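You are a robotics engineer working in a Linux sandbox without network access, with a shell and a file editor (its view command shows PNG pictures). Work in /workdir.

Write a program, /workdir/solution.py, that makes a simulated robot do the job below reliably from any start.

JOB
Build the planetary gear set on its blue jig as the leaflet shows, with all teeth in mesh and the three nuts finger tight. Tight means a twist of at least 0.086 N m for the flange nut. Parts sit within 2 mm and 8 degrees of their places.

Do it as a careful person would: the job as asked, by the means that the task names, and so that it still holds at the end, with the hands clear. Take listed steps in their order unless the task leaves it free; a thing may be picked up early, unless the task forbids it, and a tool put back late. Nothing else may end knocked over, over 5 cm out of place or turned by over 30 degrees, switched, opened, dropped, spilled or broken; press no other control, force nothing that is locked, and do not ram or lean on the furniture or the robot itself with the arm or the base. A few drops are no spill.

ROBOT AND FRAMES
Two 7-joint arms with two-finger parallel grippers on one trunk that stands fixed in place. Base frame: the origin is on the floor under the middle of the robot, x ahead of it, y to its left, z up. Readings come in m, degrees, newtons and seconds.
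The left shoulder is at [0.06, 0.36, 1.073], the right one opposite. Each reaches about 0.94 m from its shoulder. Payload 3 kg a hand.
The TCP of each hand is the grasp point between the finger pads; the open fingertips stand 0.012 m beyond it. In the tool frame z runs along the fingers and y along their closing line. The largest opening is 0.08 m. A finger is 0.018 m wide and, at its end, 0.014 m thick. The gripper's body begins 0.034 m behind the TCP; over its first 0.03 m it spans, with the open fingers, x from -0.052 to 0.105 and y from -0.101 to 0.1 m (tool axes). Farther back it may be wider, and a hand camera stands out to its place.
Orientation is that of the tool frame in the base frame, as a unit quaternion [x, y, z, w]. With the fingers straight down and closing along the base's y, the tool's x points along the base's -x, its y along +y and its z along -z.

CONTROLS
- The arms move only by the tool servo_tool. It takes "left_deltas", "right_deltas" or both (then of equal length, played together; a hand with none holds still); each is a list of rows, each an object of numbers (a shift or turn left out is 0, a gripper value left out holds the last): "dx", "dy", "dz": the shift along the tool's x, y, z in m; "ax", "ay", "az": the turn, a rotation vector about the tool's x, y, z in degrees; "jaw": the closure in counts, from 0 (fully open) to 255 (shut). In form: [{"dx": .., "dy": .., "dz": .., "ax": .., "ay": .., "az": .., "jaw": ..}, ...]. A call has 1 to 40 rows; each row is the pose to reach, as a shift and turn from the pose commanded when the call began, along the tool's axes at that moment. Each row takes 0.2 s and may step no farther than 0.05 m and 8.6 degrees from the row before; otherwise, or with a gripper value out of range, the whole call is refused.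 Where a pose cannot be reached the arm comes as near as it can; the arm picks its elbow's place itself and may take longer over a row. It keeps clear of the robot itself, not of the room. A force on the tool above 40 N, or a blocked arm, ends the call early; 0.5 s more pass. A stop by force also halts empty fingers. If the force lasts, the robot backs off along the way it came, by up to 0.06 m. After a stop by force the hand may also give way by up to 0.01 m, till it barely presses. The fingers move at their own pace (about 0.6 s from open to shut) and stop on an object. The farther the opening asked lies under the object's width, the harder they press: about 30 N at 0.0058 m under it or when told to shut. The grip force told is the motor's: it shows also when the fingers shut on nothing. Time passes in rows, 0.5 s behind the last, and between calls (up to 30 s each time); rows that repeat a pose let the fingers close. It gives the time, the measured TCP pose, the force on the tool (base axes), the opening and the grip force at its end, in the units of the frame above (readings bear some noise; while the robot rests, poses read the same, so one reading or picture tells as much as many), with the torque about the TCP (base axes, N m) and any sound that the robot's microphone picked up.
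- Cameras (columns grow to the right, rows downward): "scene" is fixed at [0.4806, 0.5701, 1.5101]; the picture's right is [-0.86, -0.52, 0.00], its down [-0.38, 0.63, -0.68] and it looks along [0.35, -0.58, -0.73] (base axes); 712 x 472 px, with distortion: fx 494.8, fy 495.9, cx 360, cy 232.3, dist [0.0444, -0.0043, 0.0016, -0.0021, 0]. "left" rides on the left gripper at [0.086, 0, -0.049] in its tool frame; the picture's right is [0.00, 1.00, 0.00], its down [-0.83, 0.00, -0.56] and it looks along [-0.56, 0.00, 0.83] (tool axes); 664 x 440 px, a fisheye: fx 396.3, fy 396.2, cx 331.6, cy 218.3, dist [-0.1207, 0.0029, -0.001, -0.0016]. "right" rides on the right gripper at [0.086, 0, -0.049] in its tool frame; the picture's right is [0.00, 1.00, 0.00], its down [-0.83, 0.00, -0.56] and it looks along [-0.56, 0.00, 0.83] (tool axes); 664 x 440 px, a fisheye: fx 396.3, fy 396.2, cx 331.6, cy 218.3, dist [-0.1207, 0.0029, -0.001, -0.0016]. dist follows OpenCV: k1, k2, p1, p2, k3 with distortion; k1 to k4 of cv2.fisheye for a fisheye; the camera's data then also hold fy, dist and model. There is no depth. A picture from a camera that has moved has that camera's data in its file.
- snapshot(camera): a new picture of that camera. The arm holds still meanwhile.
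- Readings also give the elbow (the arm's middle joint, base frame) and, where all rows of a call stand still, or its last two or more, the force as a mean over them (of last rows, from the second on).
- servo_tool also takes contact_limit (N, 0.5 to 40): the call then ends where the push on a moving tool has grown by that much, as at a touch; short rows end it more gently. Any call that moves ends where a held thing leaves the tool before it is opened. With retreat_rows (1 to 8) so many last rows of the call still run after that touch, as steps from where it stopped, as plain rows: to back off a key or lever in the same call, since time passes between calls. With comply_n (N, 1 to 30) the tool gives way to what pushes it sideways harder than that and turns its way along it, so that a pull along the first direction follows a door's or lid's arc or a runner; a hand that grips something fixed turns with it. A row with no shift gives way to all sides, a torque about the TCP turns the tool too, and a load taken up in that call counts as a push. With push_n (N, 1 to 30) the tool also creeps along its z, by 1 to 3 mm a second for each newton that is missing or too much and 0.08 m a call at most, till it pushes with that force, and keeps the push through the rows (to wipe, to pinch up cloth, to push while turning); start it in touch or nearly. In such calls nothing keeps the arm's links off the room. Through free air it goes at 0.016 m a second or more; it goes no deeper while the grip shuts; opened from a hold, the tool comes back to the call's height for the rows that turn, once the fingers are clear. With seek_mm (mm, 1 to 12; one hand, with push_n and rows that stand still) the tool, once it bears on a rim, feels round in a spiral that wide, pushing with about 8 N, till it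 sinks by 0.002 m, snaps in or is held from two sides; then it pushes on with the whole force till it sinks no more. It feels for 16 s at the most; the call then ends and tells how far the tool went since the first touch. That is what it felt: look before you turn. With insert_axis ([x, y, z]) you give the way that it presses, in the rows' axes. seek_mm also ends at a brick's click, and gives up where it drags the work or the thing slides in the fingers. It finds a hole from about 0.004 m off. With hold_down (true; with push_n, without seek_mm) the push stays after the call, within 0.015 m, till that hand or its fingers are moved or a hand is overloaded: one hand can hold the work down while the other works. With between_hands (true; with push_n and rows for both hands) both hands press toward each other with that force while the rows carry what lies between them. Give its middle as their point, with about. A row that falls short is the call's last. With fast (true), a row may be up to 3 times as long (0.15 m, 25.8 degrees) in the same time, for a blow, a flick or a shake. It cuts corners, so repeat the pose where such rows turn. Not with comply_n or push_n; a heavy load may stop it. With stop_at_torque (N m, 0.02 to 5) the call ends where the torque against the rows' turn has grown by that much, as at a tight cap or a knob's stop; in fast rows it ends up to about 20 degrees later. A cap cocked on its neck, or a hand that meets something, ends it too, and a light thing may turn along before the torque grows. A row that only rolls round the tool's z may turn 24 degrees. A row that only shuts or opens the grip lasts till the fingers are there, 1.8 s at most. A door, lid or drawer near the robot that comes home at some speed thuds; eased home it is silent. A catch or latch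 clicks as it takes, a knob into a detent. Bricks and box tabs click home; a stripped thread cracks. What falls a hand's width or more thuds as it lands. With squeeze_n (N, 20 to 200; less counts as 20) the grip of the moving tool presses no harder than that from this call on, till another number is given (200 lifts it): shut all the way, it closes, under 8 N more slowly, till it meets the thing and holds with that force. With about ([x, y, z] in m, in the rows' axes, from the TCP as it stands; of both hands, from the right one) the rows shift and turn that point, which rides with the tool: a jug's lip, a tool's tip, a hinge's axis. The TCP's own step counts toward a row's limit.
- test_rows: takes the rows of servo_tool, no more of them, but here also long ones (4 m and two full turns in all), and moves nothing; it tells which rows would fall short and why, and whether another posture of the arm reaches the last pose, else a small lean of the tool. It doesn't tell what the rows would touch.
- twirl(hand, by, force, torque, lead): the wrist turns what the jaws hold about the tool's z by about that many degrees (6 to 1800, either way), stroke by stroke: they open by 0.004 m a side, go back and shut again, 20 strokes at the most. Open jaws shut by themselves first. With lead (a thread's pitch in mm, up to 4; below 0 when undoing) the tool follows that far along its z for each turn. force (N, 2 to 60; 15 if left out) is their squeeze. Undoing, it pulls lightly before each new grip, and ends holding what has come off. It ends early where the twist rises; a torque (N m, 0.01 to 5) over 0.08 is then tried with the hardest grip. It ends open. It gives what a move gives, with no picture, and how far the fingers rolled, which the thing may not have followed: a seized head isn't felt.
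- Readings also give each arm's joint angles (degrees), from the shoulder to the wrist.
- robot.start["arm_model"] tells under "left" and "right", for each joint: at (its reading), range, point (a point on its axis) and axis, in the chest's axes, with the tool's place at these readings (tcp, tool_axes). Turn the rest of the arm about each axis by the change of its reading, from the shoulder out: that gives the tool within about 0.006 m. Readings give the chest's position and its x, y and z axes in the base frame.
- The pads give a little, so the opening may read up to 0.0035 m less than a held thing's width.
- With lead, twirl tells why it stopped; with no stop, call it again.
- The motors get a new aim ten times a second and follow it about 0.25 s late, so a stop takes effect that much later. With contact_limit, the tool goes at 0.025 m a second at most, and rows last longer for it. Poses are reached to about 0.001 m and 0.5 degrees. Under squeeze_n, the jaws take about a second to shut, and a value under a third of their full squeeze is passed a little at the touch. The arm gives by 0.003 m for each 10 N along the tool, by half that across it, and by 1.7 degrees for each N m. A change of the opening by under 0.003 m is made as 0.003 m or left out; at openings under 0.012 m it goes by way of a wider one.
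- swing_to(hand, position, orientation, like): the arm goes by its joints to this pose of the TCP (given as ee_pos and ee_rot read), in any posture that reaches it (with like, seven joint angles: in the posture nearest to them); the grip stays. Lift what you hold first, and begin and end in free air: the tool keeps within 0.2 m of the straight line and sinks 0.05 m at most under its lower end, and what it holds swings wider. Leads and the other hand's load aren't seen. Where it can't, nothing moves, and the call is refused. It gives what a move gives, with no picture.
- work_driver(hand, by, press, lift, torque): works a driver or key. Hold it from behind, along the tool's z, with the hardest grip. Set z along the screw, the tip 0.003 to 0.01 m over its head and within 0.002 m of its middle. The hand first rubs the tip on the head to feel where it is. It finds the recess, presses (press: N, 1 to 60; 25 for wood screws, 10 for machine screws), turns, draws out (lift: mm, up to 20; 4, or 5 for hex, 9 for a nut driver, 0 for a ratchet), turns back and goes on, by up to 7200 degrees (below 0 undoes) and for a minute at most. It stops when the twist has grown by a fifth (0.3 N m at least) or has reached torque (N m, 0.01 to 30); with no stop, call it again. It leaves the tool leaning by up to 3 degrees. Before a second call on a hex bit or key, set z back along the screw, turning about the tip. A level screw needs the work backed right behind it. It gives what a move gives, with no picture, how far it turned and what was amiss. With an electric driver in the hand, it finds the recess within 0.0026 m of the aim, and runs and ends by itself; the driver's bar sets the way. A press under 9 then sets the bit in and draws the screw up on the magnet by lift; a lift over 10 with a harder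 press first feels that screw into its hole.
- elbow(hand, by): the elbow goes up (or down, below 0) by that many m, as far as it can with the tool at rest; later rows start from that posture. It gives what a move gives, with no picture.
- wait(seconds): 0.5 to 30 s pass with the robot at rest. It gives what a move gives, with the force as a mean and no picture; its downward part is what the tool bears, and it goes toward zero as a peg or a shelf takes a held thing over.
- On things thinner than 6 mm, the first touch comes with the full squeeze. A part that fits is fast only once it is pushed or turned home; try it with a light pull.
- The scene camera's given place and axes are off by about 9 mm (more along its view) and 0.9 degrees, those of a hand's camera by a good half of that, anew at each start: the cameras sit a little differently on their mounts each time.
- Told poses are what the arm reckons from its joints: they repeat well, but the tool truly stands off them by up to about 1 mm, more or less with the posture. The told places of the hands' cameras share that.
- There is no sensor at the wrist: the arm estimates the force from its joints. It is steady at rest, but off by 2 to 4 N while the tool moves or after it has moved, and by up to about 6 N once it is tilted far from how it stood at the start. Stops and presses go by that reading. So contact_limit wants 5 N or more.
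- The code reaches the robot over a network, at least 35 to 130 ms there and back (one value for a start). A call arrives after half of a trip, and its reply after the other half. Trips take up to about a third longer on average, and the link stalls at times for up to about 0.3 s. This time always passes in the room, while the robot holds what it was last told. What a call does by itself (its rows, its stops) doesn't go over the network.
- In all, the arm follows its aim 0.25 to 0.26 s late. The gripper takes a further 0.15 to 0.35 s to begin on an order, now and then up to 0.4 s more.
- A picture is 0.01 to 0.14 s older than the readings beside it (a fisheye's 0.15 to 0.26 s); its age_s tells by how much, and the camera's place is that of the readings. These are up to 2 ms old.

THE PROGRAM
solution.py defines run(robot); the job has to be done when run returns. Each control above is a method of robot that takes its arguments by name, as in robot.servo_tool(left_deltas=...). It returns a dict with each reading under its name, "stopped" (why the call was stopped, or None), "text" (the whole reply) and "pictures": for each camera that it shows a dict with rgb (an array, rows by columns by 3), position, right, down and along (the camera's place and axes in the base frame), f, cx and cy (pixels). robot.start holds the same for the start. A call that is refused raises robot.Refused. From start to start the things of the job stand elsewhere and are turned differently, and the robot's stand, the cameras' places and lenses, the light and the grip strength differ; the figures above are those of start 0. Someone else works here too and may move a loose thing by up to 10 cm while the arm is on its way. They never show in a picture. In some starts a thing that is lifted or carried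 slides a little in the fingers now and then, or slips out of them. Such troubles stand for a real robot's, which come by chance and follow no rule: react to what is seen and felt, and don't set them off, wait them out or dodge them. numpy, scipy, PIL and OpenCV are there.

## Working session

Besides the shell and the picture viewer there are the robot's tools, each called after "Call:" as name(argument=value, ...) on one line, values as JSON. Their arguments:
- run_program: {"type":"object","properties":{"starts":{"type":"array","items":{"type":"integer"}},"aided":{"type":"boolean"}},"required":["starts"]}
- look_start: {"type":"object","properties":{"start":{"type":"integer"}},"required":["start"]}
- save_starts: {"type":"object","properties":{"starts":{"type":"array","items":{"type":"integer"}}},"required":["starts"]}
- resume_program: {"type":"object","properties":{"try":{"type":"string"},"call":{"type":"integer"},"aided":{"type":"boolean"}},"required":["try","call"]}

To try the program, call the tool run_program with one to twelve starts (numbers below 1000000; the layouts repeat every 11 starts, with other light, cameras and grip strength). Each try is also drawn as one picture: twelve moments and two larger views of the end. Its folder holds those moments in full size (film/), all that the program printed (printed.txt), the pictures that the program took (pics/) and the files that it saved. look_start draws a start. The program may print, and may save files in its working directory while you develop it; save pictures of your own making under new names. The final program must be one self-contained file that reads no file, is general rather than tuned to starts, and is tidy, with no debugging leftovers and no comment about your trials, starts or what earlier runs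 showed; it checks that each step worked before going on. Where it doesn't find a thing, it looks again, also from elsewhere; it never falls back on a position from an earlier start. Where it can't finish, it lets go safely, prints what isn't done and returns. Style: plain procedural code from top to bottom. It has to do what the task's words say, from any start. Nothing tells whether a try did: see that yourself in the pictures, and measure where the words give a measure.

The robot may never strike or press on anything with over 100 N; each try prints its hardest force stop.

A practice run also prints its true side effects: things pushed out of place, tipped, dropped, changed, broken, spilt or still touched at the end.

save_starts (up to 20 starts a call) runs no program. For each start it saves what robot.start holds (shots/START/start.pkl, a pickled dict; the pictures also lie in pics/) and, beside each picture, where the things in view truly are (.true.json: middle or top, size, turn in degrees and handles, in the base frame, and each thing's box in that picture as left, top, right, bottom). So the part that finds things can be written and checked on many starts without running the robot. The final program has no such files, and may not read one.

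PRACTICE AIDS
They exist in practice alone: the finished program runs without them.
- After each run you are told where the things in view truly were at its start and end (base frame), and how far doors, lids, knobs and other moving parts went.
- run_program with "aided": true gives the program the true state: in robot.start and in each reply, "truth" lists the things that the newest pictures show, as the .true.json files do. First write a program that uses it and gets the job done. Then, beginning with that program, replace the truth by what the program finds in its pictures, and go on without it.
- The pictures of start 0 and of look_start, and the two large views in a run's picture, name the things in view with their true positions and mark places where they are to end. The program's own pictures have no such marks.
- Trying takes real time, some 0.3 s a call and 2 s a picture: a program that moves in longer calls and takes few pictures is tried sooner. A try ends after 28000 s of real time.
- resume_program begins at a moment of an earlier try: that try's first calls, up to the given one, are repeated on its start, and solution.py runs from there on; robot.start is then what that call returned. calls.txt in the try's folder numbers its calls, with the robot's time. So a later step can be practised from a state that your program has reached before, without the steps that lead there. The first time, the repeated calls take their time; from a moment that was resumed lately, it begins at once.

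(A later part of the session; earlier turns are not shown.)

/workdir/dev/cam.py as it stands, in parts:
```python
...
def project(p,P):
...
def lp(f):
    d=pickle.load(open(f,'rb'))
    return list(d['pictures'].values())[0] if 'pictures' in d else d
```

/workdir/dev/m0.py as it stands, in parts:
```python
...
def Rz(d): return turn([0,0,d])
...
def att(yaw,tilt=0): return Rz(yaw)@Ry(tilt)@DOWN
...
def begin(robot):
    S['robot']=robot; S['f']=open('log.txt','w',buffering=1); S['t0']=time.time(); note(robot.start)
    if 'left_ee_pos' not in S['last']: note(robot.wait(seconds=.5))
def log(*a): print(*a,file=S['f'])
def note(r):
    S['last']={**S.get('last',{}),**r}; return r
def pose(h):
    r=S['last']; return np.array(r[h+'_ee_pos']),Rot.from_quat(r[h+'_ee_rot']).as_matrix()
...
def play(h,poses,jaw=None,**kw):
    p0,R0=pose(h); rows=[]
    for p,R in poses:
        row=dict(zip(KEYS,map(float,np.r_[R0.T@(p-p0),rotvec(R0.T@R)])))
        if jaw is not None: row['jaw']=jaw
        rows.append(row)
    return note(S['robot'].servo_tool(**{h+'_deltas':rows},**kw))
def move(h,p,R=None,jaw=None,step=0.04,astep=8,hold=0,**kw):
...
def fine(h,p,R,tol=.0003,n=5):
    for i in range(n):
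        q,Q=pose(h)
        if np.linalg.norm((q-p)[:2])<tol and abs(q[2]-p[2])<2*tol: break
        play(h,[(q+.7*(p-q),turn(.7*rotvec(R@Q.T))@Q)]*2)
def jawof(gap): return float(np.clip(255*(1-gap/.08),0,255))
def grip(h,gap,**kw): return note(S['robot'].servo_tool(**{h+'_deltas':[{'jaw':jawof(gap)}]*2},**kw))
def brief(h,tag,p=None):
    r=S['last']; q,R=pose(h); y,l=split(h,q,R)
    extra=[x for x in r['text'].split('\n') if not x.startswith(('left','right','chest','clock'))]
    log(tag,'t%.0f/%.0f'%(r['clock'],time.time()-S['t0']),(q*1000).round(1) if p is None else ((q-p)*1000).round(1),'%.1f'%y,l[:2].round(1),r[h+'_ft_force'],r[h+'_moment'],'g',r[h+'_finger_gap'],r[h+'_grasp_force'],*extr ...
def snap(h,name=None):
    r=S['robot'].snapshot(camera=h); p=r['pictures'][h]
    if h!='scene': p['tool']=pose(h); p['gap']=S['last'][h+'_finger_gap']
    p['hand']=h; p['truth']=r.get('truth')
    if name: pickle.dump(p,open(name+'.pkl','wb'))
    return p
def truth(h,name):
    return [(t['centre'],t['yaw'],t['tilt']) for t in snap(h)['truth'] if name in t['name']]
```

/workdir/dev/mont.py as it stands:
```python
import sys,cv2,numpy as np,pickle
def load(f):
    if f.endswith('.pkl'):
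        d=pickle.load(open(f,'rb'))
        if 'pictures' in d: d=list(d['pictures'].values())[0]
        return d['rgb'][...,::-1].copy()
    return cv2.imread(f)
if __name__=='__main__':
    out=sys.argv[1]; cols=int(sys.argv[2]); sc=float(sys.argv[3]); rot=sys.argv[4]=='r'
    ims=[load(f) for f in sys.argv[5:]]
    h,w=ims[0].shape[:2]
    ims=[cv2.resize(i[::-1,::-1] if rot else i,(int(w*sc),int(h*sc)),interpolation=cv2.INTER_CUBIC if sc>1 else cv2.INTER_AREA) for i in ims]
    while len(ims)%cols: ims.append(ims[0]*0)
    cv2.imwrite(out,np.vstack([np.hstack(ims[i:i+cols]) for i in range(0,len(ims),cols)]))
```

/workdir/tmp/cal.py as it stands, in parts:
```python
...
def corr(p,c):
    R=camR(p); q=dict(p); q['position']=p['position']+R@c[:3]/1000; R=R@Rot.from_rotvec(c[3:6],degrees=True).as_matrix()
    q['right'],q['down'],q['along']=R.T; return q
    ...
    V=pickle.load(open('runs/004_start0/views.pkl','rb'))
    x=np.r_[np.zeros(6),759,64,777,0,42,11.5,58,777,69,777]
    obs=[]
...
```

```bash
cd /workdir; cut -c1-330 $(ls -d runs/* | tail -1)/log.txt | tail -n +6
```

```text
view t18/11 [740.   64.  860.1] -189.9 [ -6.1 -34.6] [0.0, 0.4, 1.4] [0.17, -0.07, 0.13] g 0.08 0.0
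view t20/12 [699.9  63.2 860.1] -189.8 [ -9.5 -54.3] [-0.8, -0.5, 1.2] [0.25, -0.03, 0.31] g 0.08 0.1
view t22/14 [680.1  63.6 840.2] -190.2 [-12.2 -69. ] [0.3, 0.5, 1.9] [0.18, 0.26, 0.0] g 0.08 0.2
post t41/23 [759.4  62.6 805.7] 0.3 [-0.2  0.3] [-0.9, 1.2, 0.7] [-0.03, -0.3, 0.09] g 0.0 23.8 stopped in row 23 (left hand): the force on the tool changed by as much as was asked; the commanded pose now lies on the row's line, as far along as the tool got
post t42/24 [759.4  62.6 805.6] 0.3 [-0.2  0.3] [-1.1, 1.2, 0.8] [-0.01, -0.33, 0.08] g 0.0 23.3
up t44/24 [-0.2  0.9  0. ] -0.1 [-0.  -0.3] [-1.1, -0.4, -0.2] [0.18, -0.12, -0.01] g 0.0 23.4
pin t52/28 [737.7 101.  829.6] 0.2 [ 0.  -0.2] [-0.9, 0.4, 1.8] [0.12, -0.07, -0.04] g 0.0 23.6 stopped in row 20 (left hand): the force on the tool changed by as much as was asked; the commanded pose now lies on the row's line, as far along as the tool got
pin t53/29 [737.7 101.  829.6] 0.2 [ 0.  -0.2] [-1.0, 0.2, 1.8] [0.12, -0.07, -0.03] g 0.0 23.2
up t54/29 [ 0.  -0.1 -0.1] -0.3 [0.2 0.3] [-1.1, 0.4, 0.5] [-0.01, -0.06, -0.13] g 0.0 23.0
rim t62/32 [692.9  63.2 792.6] 0.1 [0.1 0.2] [-0.6, -0.7, 1.5] [0.16, -0.06, -0.03] g 0.0 23.3 stopped in row 16 (left hand): the force on the tool changed by as much as was asked; the commanded pose now lies on the row's line, as far along as the tool got
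rim t64/33 [692.9  63.2 792.6] 0.1 [0.1 0.2] [-0.7, -0.9, 1.7] [0.18, -0.06, -0.03] g 0.0 23.4
up t65/34 [-0.2  0.7  0. ] 0.1 [ 0.  -0.2] [-0.8, 0.1, -0.7] [0.08, -0.17, -0.15] g 0.0 22.8
table t72/37 [630.3 114.3 752.5] -0.2 [ 0. -0.] [-1.0, 0.4, 0.2] [-0.08, -0.14, 0.02] g 0.0 22.9 stopped in row 17 (left hand): the force on the tool changed by as much as was asked; the commanded pose now lies on the row's line, as far along as the tool got
table t73/38 [629.4 113.7 752.5] -0.2 [ 0. -0.] [-0.7, -0.2, 0.3] [0.11, -0.2, 0.07] g 0.0 22.9
up t75/38 [ 0.2  0.  -0.1] 0.3 [ 0. -0.] [-0.1, -0.5, -0.5] [0.23, -0.08, -0.01] g 0.0 23.5
side t82/41 [ 620.4 -120.1  930.3] 89.9 [55.9  0. ] [-0.8, -1.2, 0.6] [0.1, 0.1, 0.09] g 0.08 0.0
pre t96/49 [ 620.4 -329.8  780.8] 180.0 [0.1 0.3] [-0.6, -1.6, 0.9] [0.11, -0.17, -0.01] g 0.0 18.8
tilt0 t102/51 [ 619.9 -330.2  752.3] 180.0 [ 0.5 -0.1] [0.1, -0.2, 0.6] [0.02, 0.02, 0.09] g 0.0 18.6 stopped in row 28 (right hand): the force on the tool changed by as much as was asked; the commanded pose now lies on the row's line, as far along as the tool got
pre t107/53 [ 620.4 -330.2  779.9] 179.9 [ -0.  -29.9] [0.7, -3.0, -1.0] [0.2, -0.08, 0.36] g 0.0 19.7
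tilt30 t112/55 [ 619.8 -330.   754.9] 179.9 [ -0.  -29.8] [0.7, -1.2, 0.8] [0.16, 0.0, 0.21] g 0.0 19.2 stopped in row 26 (right hand): the force on the tool changed by as much as was asked; the commanded pose now lies on the row's line, as far along as the tool got
pre t115/57 [ 620.9 -329.5  819.7] 179.9 [ -0.  -39.4] [-0.9, -1.9, -1.6] [0.21, -0.22, 0.23] g 0.0 19.1
tilt45 t154/75 [ 632.6 -327.9  781.1] 179.6 [ -1.3 -37.7] [0.6, -2.7, -2.2] [0.2, -0.18, 0.36] g 0.0 19.0
pre t156/76 [ 632.5 -327.9  782.6] 179.6 [ -1.3 -37.7] [1.0, -2.5, -2.0] [0.14, -0.06, 0.21] g 0.0 19.0
```

```bash
cd /workdir
cd runs/005_start0; python3 ../../dev/mont.py ../../tmp/a.png 2 1.2 n side.pkl front.pkl j6.pkl j7.pkl
```

```text
(no output)
```

View /workdir/tmp/a.png

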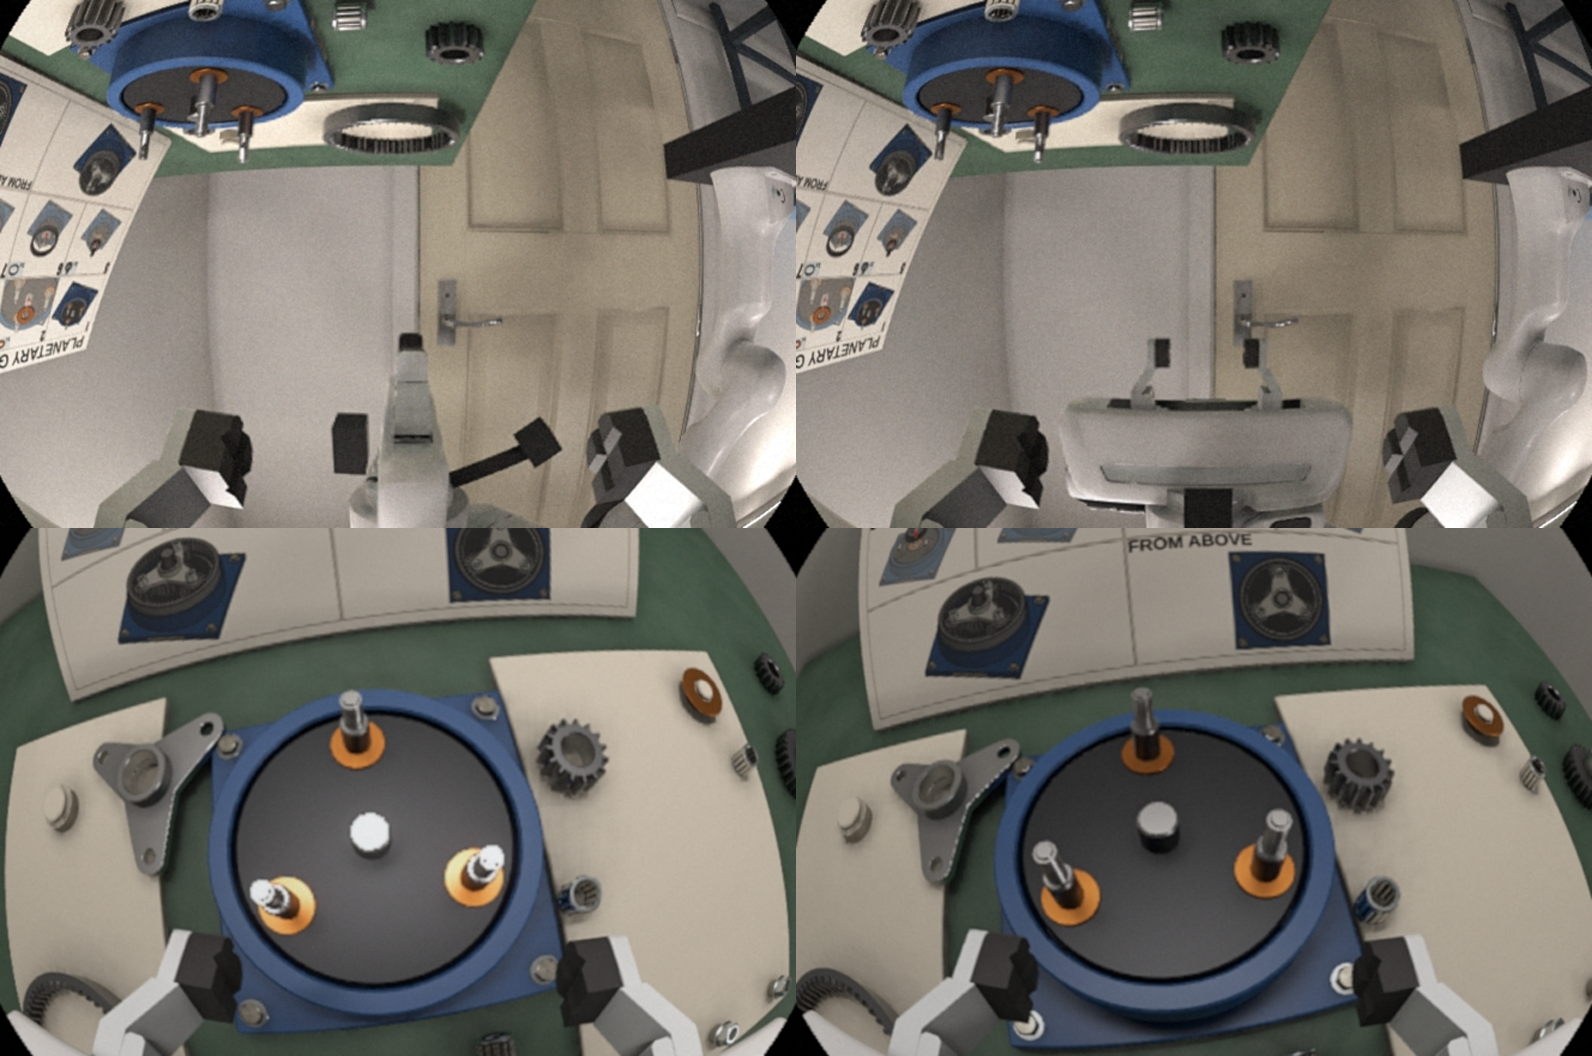

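```bash
cd /workdir; sed -i "s#V=pickle.load.*#V=pickle.load(open('runs/004_start0/views.pkl','rb'))[:13]+[lp(f'runs/005_start0/j{i}.pkl') for i in range(8)]#; s/759,64,777,0,42,11.5,58,777,69,777/759,64,780,0,43.9,12,60.7,780,72,780/" tmp/cal.py; python3 tmp/cal.py | sed -n '9p;23,31p'
cat > tmp/meas.py <<'E'
import sys; sys.path[:0]=['dev','tmp']
from cam import *
from cal import corr
x=np.load('tmp/cal0.npy')
def plane(p,o,a,b,half,n=480,grid=5,gam=.7):
    g=np.linspace(-half,half,n)/1000; P=np.array(o)+g[None,:,None]*np.array(a)-g[:,None,None]*np.array(b)
    uv=project(p,P).astype(np.float32); im=cv2.remap(p['rgb'],uv[...,0],uv[...,1],cv2.INTER_CUBIC)
    im=(255*(im/255.)**gam).astype(np.uint8)
    for u in np.arange(-(half//grid)*grid,half+.1,grid):
        for v in np.arange(-(half//grid)*grid,half+.1,grid):
            cv2.circle(im,(int(round((u+half)/2/half*(n-1))),int(round((v+half)/2/half*(n-1)))),1,(255,0,0) if u==0 or v==0 else (0,255,255),-1)
    return im
def top(p,o,half,**k): return plane(p,o,[1,0,0],[0,1,0],half,**k)
def side(p,o,half,**k):
    d=np.array(o)-p['position']; a=np.cross(d,[0,0,1]); return plane(p,o,a/np.linalg.norm(a),[0,0,1],half,**k)
L=lambda f:corr(lp('runs/'+f+'.pkl'),x)
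if __name__=='__main__':
    ims=[top(L('003_start0/g2'),[.593,.063,.758],24),top(L('003_start0/p0'),[.823,.174,.754],60,grid=10),top(L('003_start0/r2'),[.638,.256,.766],75,grid=10),
     top(L('003_start0/b0'),[.722,-.026,.766],16),top(L('003_start0/n2'),[.605,-.049,.769],16),top(L('003_start0/p0'),[.823,.174,.7665],24),
     top(lp('runs/003_start0/w0.pkl'),[.825,-.164,.76],24),top(lp('runs/003_start0/w1.pkl'),[.762,-.277,.758],40)]
    q,R=pickle.load(open('runs/005_start0/side_pose.pkl','rb'))
    ims.append(plane(lp('runs/005_start0/side.pkl'),q,[-1,0,0],[0,0,1],110,grid=10))
    cv2.imwrite('tmp/a.png',np.vstack([np.hstack(ims[i:i+3]) for i in (0,3,6)])[...,::-1])
E
python3 tmp/meas.py
```

```text
[ -0.55  -3.5   -4.49  -0.21  -0.1   -0.69 759.87  63.49 778.82  -0.1   43.9   12.06  60.72 778.05  71.54 778.7 ] 0.30056064573059066
[-0.22 -0.13 -0.04] 0.1777164567167666
[-0.38  0.49 -1.34] 0.23467864302976427
[0.16 0.14 0.01] 0.20150225017292345
[-0.08  0.17  0.05] 0.23360555494378316
[-0.12  0.04  0.15] 0.24984082179575773
[-0.11 -0.16  0.45] 0.23858304846827957
[ 0.09 -0.01 -0.08] 0.22290791777830435
[ 0.04 -0.14 -0.29] 0.19229588389443703
```

View /workdir/tmp/a.png

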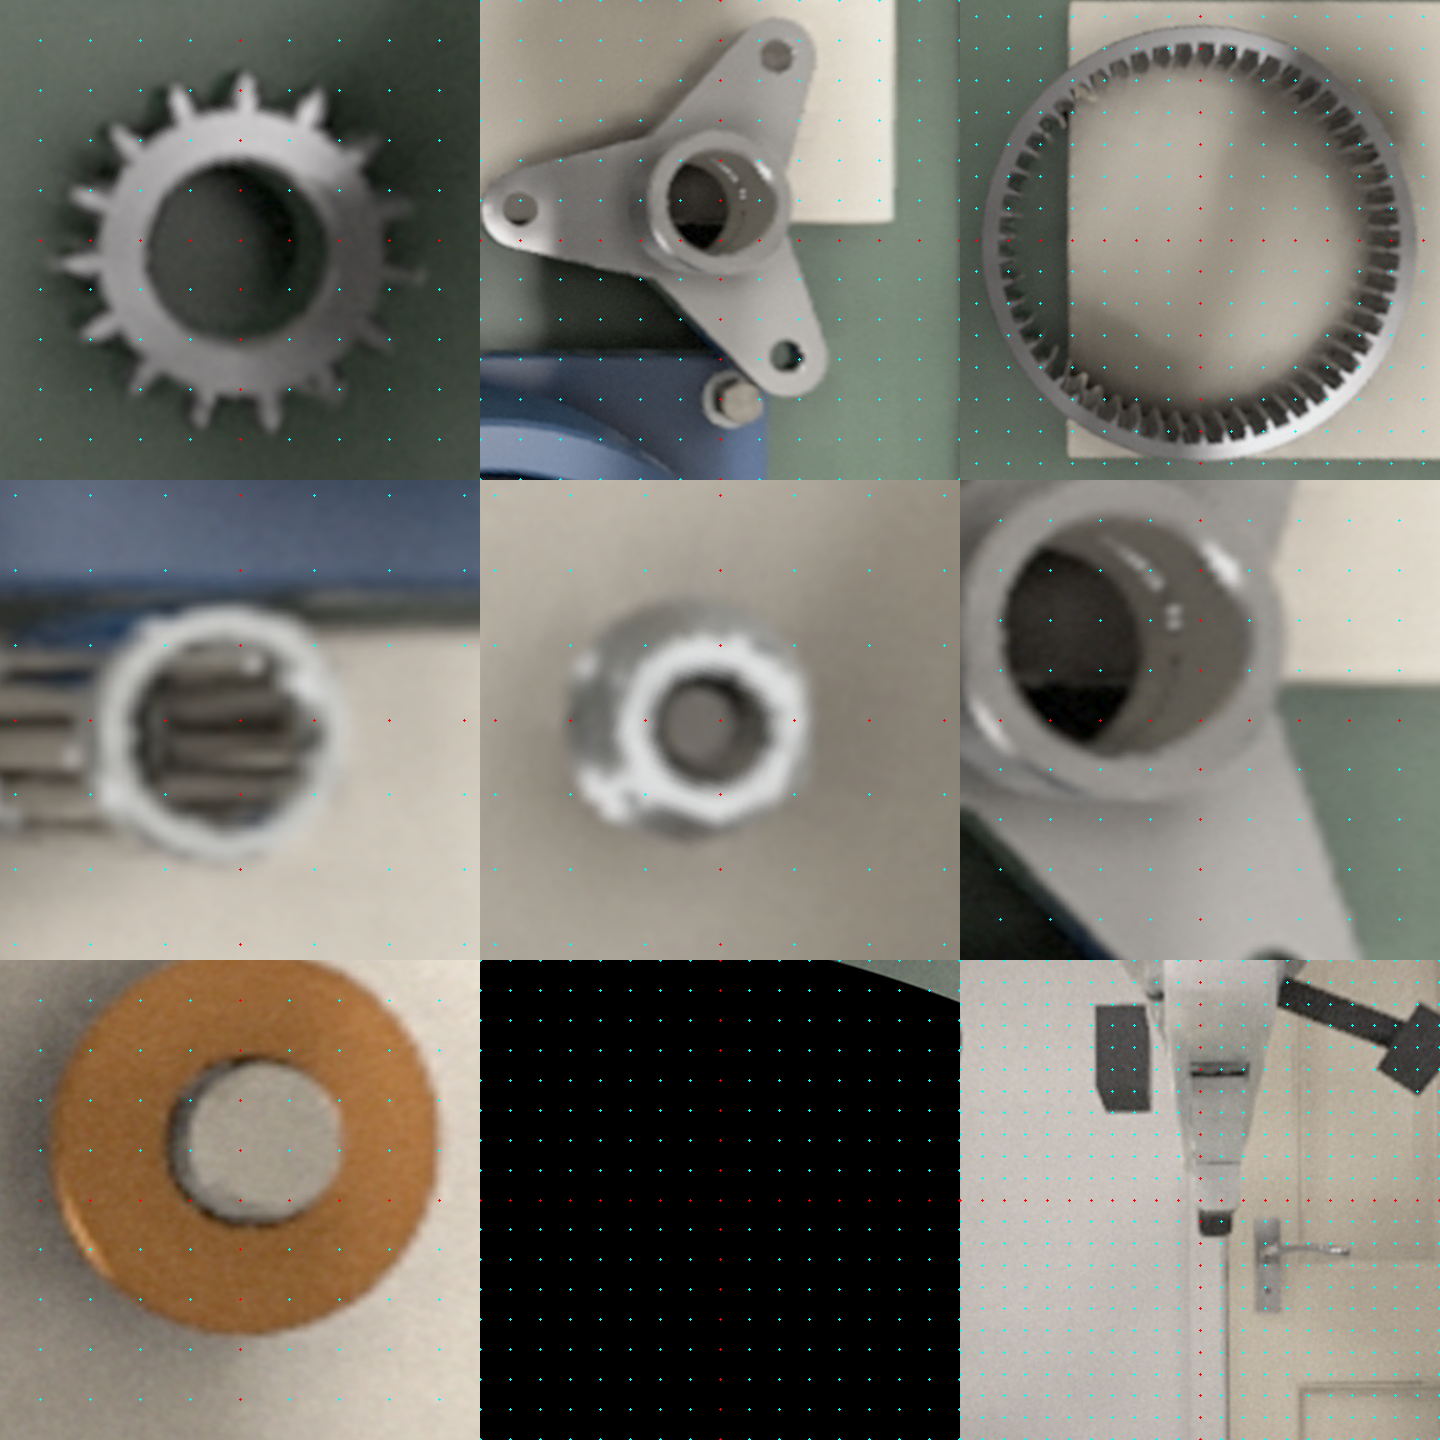

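```bash
cd /workdir
cat dev/m0.py > solution.py; cat >> solution.py <<'E'
def down(h,p,R,lim=6,step=.001):
    q,_=pose(h); n=int(np.clip(np.linalg.norm(p-q)/step,1,34))
    d=p-q; d[:2]=0
    return play(h,[(q+d*i/n,pose(h)[1]) for i in range(1,n+1)],contact_limit=lim)
def pick(h,p,R,gap,name):
    p=np.array(p); move(h,np.r_[p[:2],.86],R,jaw=jawof(gap)); move(h,p+[0,0,.02],R,hold=1); fine(h,p+[0,0,.02],R); move(h,p,R,step=.005,hold=1); fine(h,p,R)
    snap(h,name+'_open'); grip(h,0); brief(h,name+' grip',p); snap(h,name+'_shut'); move(h,np.r_[p[:2],.86],R,step=.02); brief(h,'lift')
def run(robot):
    begin(robot)
    h='left'; c=np.array([0.7599,0.0635,0]); pin=c+Rz(120)@[.043875,0,0]; R=att(0); Z=lambda z:np.array([0,0,z])
    for name,p,gap in (('needle',[.721,-.0267,.768],.04),('planet',[.5927,.0617,.760],.06)):
        pick(h,p,R,gap,name)
        move(h,pin+Z(.86),R); move(h,pin+Z(.842),R,hold=2); log([t for t in truth(h,name) if t[0][2]>.78]); snap(h,name+'_over')
        for off in ([0,0,0],[0,.001,0],[.001,0,0],[0,-.0018,0],[-.0018,0,0],[0,0,0]):
            move(h,pin+Z(.826)+off,R,step=.005,hold=1); fine(h,pin+Z(.826)+off,R); brief(h,'pre',pin)
            if not any(off): snap(h,name+'_low')
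            down(h,pin+Z(.797),R); brief(h,'in',pin)
        grip(h,gap); move(h,pin+Z(.86),R); log([t for t in truth(h,name) if t[0][2]>.78])
    pick(h,[.638-.066,.256,.764],att(-90),.04,'ring'); log(truth(h,'ring')); snap(h,'ring_up')
    note(robot.wait(seconds=5)); brief(h,'ring'); log(truth(h,'ring'))
    move(h,[.638-.066,.256,.766],att(-90),step=.01); grip(h,.04); move(h,[.638-.066,.256,.86],att(-90)); log(truth(h,'ring'))
    pick(h,[.8165,.1815,.770],att(0),.06,'plate'); log(truth(h,'plate')); snap(h,'plate_up')
    R=att(-59.5); move(h,c+Z(.86),R); move(h,c+Z(.845),R,hold=2); fine(h,c+Z(.845),R); snap(h,'plate_over'); log(truth(h,'plate'))
    down(h,c+Z(.815),R); brief(h,'in',c)
    if pose(h)[0][2]>.83:
        note(robot.servo_tool(left_deltas=[{}]*5,push_n=8,seek_mm=3)); brief(h,'seek',c)
    grip(h,.06); move(h,c+Z(.86),R,hold=2); log(truth(h,'plate')); snap(h,'plate_on')
    R=att(1); pick(h,[.605,-.049,.7725],R,.03,'nut'); log(truth(h,'nut'))
    move(h,pin+Z(.86),R); move(h,pin+Z(.838),R,hold=2); fine(h,pin+Z(.838),R); snap(h,'nut_over')
    down(h,pin+Z(.82),R); brief(h,'in',pin); log(truth(h,'nut')); snap(h,'nut_on')
    for i in range(4):
        note(robot.twirl(hand=h,by=720 if i==0 else 1440,lead=1.25,torque=.15)); brief(h,'twirl',pin); log(truth(h,'nut'))
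    move(h,pin+Z(.86),hold=2); snap(h,'end')
E
```

```text
(no output)
```

Call:
run_program(starts=[0], aided=true)

```text
start 0: the program ran to its end; ended at 458 s after 176 calls; force stops 5, the hardest at 68 N; side effects: none; picture: runs/006_start0/film.png
truly, at the start (base frame, m): bronze thrust washer middle [0.825, -0.164, 0.759], turned -89.0 degrees; needle bearing middle [0.655, 0.025, 0.749], turned 90.0 degrees; planet gear middle [0.792, -0.042, 0.757], turned -41.0 degrees; needle bearing middle [0.722, -0.026, 0.757], turned 132.0 degrees; planet gear middle [0.593, 0.063, 0.749], turned 160.0 degrees; needle bearing middle [0.772, -0.184, 0.757], turned -25.0 degrees; planet gear middle [0.848, -0.296, 0.749], turned 58.0 degrees; sun gear middle [0.762, -0.277, 0.769], turned 130.0 degrees; ring gear middle [0.638, 0.256, 0.757], turned 11.0 degrees; three-armed plate middle [0.823, 0.174, 0.758], turned -149.0 degrees; flange nut middle [0.605, -0.049, 0.763], turned -89.0 degrees; flange nut middle [0.606, -0.115, 0.763], turned -89.0 degrees; flange nut middle [0.607, -0.181, 0.763], turned -89.0 degrees; parts board middle [0.735, 0.26, 0.751], turned -90.0 degrees; parts board middle [0.726, -0.113, 0.751], turned -89.0 degrees
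truly, at the end (base frame, m): bronze thrust washer middle [0.825, -0.164, 0.759], turned -89.0 degrees; needle bearing middle [0.655, 0.025, 0.749], turned 90.0 degrees; planet gear middle [0.792, -0.042, 0.757], turned -41.0 degrees; needle bearing middle [0.722, -0.026, 0.757], turned 132.0 degrees; planet gear middle [0.739, 0.102, 0.789], turned 161.0 degrees; needle bearing middle [0.772, -0.184, 0.757], turned -25.0 degrees; planet gear middle [0.848, -0.296, 0.749], turned 58.0 degrees; sun gear middle [0.762, -0.277, 0.769], turned 130.0 degrees; ring gear middle [0.635, 0.259, 0.757], turned 13.0 degrees; three-armed plate middle [0.755, 0.055, 0.807], turned 150.0 degrees; flange nut middle [0.738, 0.103, 0.81], turned -65.0 degrees; flange nut middle [0.606, -0.115, 0.763], turned -89.0 degrees; flange nut middle [0.607, -0.181, 0.763], turned -89.0 degrees; parts board middle [0.735, 0.26, 0.751], turned -90.0 degrees; parts board middle [0.726, -0.113, 0.751], turned -89.0 degrees; leaflet middle [0.996, 0.065, 0.873], turned -90.0 degrees
```

```bash
cd /workdir; cat > dev/lg.sh <<'E'
sed -E 's/stopped in row ([0-9]+) \((left|right) hand\): the force on the tool changed by as much as was asked; the commanded pose now lies on the row.s line, as far along as the tool got/TOUCH\1/' ${1:-$(ls -d /workdir/runs/* | tail -1)}/log.txt | cut -c1-${W:-400}
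E
sh dev/lg.sh
```

```text
needle grip t15/10 [-0.6 -3.3 15. ] 0.7 [1.8 0. ] [-1.8, -9.3, -8.2] [-0.14, 0.11, -0.12] g 0.0308 0.1 stops so far: 5, the hardest at 68 N stopped in row 1 (left hand): the force on the tool passed its limit at 68 N (the readings are from after the stop); the commanded pose is now the measured one
lift t16/11 [725.  -17.9 867.2] 0.5 [ 0.1 -0.5] [-0.8, -0.4, -0.7] [0.08, -0.1, -0.18] g 0.0321 0.1 stops so far: 5, the hardest at 68 N
[]
pre t21/14 [-1.000e-01  1.000e-01  8.263e+02] 0.0 [ 0.1 -0. ] [-1.6, -0.1, 1.1] [0.2, -0.36, 0.01] g 0.0321 0.0 stops so far: 5, the hardest at 68 N
in t27/18 [-1.00e-01 -4.00e-01  7.97e+02] 0.0 [ 0.1 -0. ] [-0.8, -0.3, 1.7] [0.26, -0.24, 0.03] g 0.0321 0.0 stops so far: 5, the hardest at 68 N
pre t30/19 [-3.000e-01  1.100e+00  8.264e+02] -0.0 [-0.3  0.1] [-0.6, 0.2, -0.9] [0.41, -0.11, -0.16] g 0.0321 0.1 stops so far: 5, the hardest at 68 N
in t36/22 [1.000e-01 6.000e-01 7.964e+02] 0.0 [-0.3  0.1] [-1.1, -0.2, 2.9] [0.32, 0.04, 0.15] g 0.0321 0.0 stops so far: 5, the hardest at 68 N
pre t43/26 [ 8.000e-01 -1.000e-01  8.258e+02] 0.0 [ 0.1 -0. ] [-1.6, -0.4, -0.6] [0.19, 0.0, -0.02] g 0.0321 0.1 stops so far: 5, the hardest at 68 N
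in t49/29 [1.600e+00 2.000e-01 7.971e+02] 0.0 [ 0.1 -0. ] [-0.6, 0.1, 1.7] [-0.02, -0.01, 0.06] g 0.0321 0.2 stops so far: 5, the hardest at 68 N
pre t52/30 [  0.   -1.7 825.6] 0.0 [ 0.1 -0. ] [-0.6, -0.2, -0.4] [0.19, -0.18, -0.16] g 0.0321 0.0 stops so far: 5, the hardest at 68 N
in t58/33 [-3.00e-01 -2.00e+00  7.97e+02] -0.0 [ 0.1 -0. ] [-1.4, 0.0, 0.8] [0.1, -0.26, 0.18] g 0.0321 0.1 stops so far: 5, the hardest at 68 N
pre t63/35 [-1.900e+00  2.000e-01  8.256e+02] 0.0 [-0.2  0.3] [-0.2, 0.5, 0.3] [0.05, -0.05, 0.1] g 0.0321 0.1 stops so far: 5, the hardest at 68 N
in t70/38 [-1.400e+00  5.000e-01  7.978e+02] 0.0 [-0.2  0.3] [-0.8, -0.8, 0.7] [0.24, -0.25, -0.01] g 0.0321 0.0 stops so far: 5, the hardest at 68 N
pre t76/41 [-4.000e-01 -2.000e-01  8.261e+02] 0.0 [ 0.1 -0. ] [-0.5, 0.0, -0.7] [-0.02, -0.09, -0.06] g 0.0321 0.1 stops so far: 5, the hardest at 68 N
in t83/45 [-5.000e-01  0.000e+00  7.969e+02] 0.0 [ 0.1 -0. ] [-0.2, -0.4, 1.1] [0.19, -0.01, -0.03] g 0.0321 0.0 stops so far: 5, the hardest at 68 N
[]
planet grip t93/53 [-0.3  0.   0.5] -0.5 [ 0.1 -0. ] [-2.2, 0.0, 0.3] [0.2, -0.26, 0.11] g 0.0367 29.3 stops so far: 5, the hardest at 68 N
lift t95/55 [592.9  61.9 859.7] 0.1 [ 0. -0.] [-0.2, 0.0, -3.0] [0.06, -0.16, -0.09] g 0.0367 30.1 stops so far: 5, the hardest at 68 N
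[([0.739, 0.102, 0.831], 161.0, 0)]
pre t99/61 [ 0.000e+00 -1.000e-01  8.256e+02] 0.1 [0.1 0.1] [-1.9, 0.7, -0.3] [-0.17, -0.41, 0.0] g 0.0367 29.2 stops so far: 5, the hardest at 68 N
in t106/66 [ 1.000e-01 -2.000e-01  8.002e+02] 0.1 [0.1 0.1] [-0.2, 0.1, 2.3] [0.01, 0.01, 0.15] g 0.0367 29.8 stops so far: 5, the hardest at 68 N TOUCH28
pre t108/68 [1.000e-01 8.000e-01 8.259e+02] -0.5 [ 0. -0.] [-1.3, -0.6, -1.8] [0.39, 0.02, -0.28] g 0.0367 30.0 stops so far: 5, the hardest at 68 N
in t114/73 [-1.000e-01  1.200e+00  8.003e+02] -0.5 [ 0. -0.] [-0.2, 0.6, 0.9] [0.11, 0.04, 0.2] g 0.0367 29.9 stops so far: 5, the hardest at 68 N TOUCH28
pre t117/76 [ 1.100e+00 -2.000e-01  8.258e+02] 0.1 [ 0. -0.] [-1.4, 0.3, -1.5] [0.13, -0.24, -0.06] g 0.0367 29.5 stops so far: 5, the hardest at 68 N
in t123/81 [  1.    0.  800.6] 0.1 [ 0. -0.] [-1.5, -0.8, 1.5] [0.16, -0.4, 0.07] g 0.0367 29.7 stops so far: 5, the hardest at 68 N TOUCH28
pre t130/87 [ 4.000e-01 -2.300e+00  8.263e+02] 0.1 [ 0. -0.] [-0.7, -0.4, -0.9] [0.17, -0.27, -0.16] g 0.0367 30.0 stops so far: 5, the hardest at 68 N
in t136/92 [ 3.000e-01 -2.100e+00  8.004e+02] 0.1 [ 0. -0.] [0.6, -0.9, 1.8] [0.21, 0.03, 0.09] g 0.0367 29.9 stops so far: 5, the hardest at 68 N TOUCH29
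pre t139/94 [-2.100e+00 -1.000e-01  8.263e+02] -0.3 [ 0. -0.] [-0.5, 0.4, -1.5] [0.0, -0.1, -0.16] g 0.0367 30.0 stops so far: 5, the hardest at 68 N
in t145/99 [-1.400e+00 -4.000e-01  8.001e+02] -0.3 [ 0. -0.] [0.0, -0.4, 1.2] [0.12, 0.02, 0.12] g 0.0367 29.5 stops so far: 5, the hardest at 68 N TOUCH29
pre t152/105 [1.000e-01 1.100e+00 8.266e+02] 0.2 [ 0. -0.] [-0.5, -0.5, -1.2] [0.14, 0.06, -0.08] g 0.0367 30.2 stops so far: 5, the hardest at 68 N
in t158/111 [3.000e-01 6.000e-01 8.003e+02] 0.1 [ 0. -0.] [-0.7, 0.0, 1.9] [0.22, -0.13, 0.05] g 0.0367 29.6 stops so far: 5, the hardest at 68 N TOUCH29
[([0.739, 0.102, 0.789], 161.0, 0)]
ring grip t176/123 [-0.  -0.3  0. ] -90.2 [0.3 0.2] [-1.2, -0.6, 0.7] [0.12, -0.29, -0.04] g 0.0101 29.8 stops so far: 5, the hardest at 68 N
lift t179/127 [572.  255.5 859.6] -89.8 [-0.2 -0.3] [-1.3, 0.3, -4.5] [0.16, 0.2, -0.01] g 0.0101 30.0 stops so far: 5, the hardest at 68 N
[([0.655, 0.025, 0.749], 90.0, 90), ([0.722, -0.026, 0.757], 132.0, 0), ([0.772, -0.184, 0.757], -25.0, 0), ([0.636, 0.257, 0.853], 13.0, 0)]
ring t184/134 [572.2 255.5 859.8] -89.8 [-0.2 -0.3] [-1.2, 0.1, -4.8] [0.26, 0.12, -0.06] g 0.0101 30.1 stops so far: 5, the hardest at 68 N
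[([0.655, 0.025, 0.749], 90.0, 90), ([0.722, -0.026, 0.757], 132.0, 0), ([0.772, -0.184, 0.757], -25.0, 0), ([0.636, 0.258, 0.853], 13.0, 0)]
[([0.655, 0.025, 0.749], 90.0, 90), ([0.722, -0.026, 0.757], 132.0, 0), ([0.772, -0.184, 0.757], -25.0, 0), ([0.635, 0.259, 0.757], 13.0, 0)]
plate grip t206/150 [ 0.1 -0.5 -0.5] -0.1 [0.1 0.1] [-0.8, -0.4, 0.6] [0.32, -0.23, -0.06] g 0.0336 30.1 stops so far: 5, the hardest at 68 N
lift t207/153 [816.1 182.3 860.4] -0.1 [0.  0.2] [-0.1, 0.1, -3.3] [-0.1, -0.16, 0.05] g 0.0336 29.9 stops so far: 5, the hardest at 68 N
[([0.823, 0.173, 0.849], -148.0, 2)]
[([0.755, 0.053, 0.833], 152.0, 2)]
in t215/161 [-1.000e-01  2.000e-01  8.374e+02] -59.6 [-0.1 -0.1] [-0.4, -0.5, 1.7] [0.21, 0.01, 0.08] g 0.0336 29.9 stops so far: 5, the hardest at 68 N TOUCH11
seek t219/166 [2.00e-01 1.70e+00 8.19e+02] -60.3 [-0.1 -0.4] [0.0, 0.3, 1.7] [0.16, 0.06, 0.11] g 0.0336 30.2 the left tool went since the first touch: [0.0001, 0.0016, -0.0183] stops so far: 5, the hardest at 68 N stopped in row 5 (left hand): it sank and bears again, or is held from two sides; the commanded pose is now the measured one
[([0.755, 0.055, 0.807], 150.0, 0)]
nut grip t232/175 [0.1 0.  0.3] 0.7 [0.3 0.5] [-0.4, 0.3, 1.0] [0.23, -0.06, 0.16] g 0.0141 30.3 stops so far: 5, the hardest at 68 N
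lift t234/177 [604.9 -48.7 859.5] 1.1 [-0.1  0.1] [-1.5, -0.7, -0.6] [0.14, -0.37, -0.2] g 0.0141 29.9 stops so far: 5, the hardest at 68 N
[([0.605, -0.048, 0.851], -89.0, 1), ([0.606, -0.115, 0.763], -89.0, 0), ([0.607, -0.181, 0.763], -89.0, 0)]
in t241/184 [4.000e-01 1.000e+00 8.271e+02] 1.1 [-0.2  0.1] [-0.4, -0.1, 1.5] [0.12, -0.25, 0.13] g 0.0125 30.6 stops so far: 5, the hardest at 68 N TOUCH12
[([0.738, 0.103, 0.818], -58.0, 0), ([0.606, -0.115, 0.763], -89.0, 0), ([0.607, -0.181, 0.763], -89.0, 0)]
twirl t281/218 [2.000e-01 9.000e-01 8.254e+02] -179.2 [ 0.1 -0.7] [-0.9, -0.8, 0.5] [0.33, -0.25, 0.09] g 0.0217 0.2 stops so far: 5, the hardest at 68 N fingers rolled: 720.0 strokes: 5
[([0.738, 0.103, 0.815], -59.0, 0), ([0.606, -0.115, 0.763], -89.0, 0), ([0.607, -0.181, 0.763], -89.0, 0)]
twirl t342/267 [-1.000e-01  5.000e-01  8.229e+02] -229.7 [-0.5 -1.3] [0.0, 0.6, 1.2] [0.14, -0.03, -0.1] g 0.0217 0.0 stops so far: 5, the hardest at 68 N fingers rolled: 950.0 strokes: 6
[([0.738, 0.103, 0.812], 71.0, 0), ([0.606, -0.115, 0.763], -89.0, 0), ([0.607, -0.181, 0.763], -89.0, 0)]
twirl t395/320 [-2.000e-01  6.000e-01  8.224e+02] -126.1 [ 0.3 -0.8] [-0.3, 0.7, 0.2] [0.02, 0.08, -0.15] g 0.0213 0.1 stops so far: 5, the hardest at 68 N fingers rolled: 492.0 strokes: 6 stopped: the twist at the wrist rose to the torque asked for
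[([0.738, 0.103, 0.81], -64.0, 0), ([0.606, -0.115, 0.763], -89.0, 0), ([0.607, -0.181, 0.763], -89.0, 0)]
twirl t457/382 [-3.000e-01  1.200e+00  8.233e+02] -67.6 [-0.5 -0.8] [-0.6, -0.3, -1.2] [0.16, -0.1, -0.15] g 0.0213 0.0 stops so far: 5, the hardest at 68 N fingers rolled: 233.0 strokes: 10 stopped: the twist at the wrist rose to the torque asked for
[([0.738, 0.103, 0.81], -65.0, 0), ([0.606, -0.115, 0.763], -89.0, 0), ([0.607, -0.181, 0.763], -89.0, 0)]
```

```bash
cd /workdir
cd runs/006_start0; python3 ../../dev/mont.py ../../tmp/a.png 3 0.9 n planet_shut.pkl planet_over.pkl planet_low.pkl ring_up.pkl plate_up.pkl plate_over.pkl nut_shut.pkl nut_over.pkl end.pkl
```

```text
(no output)
```

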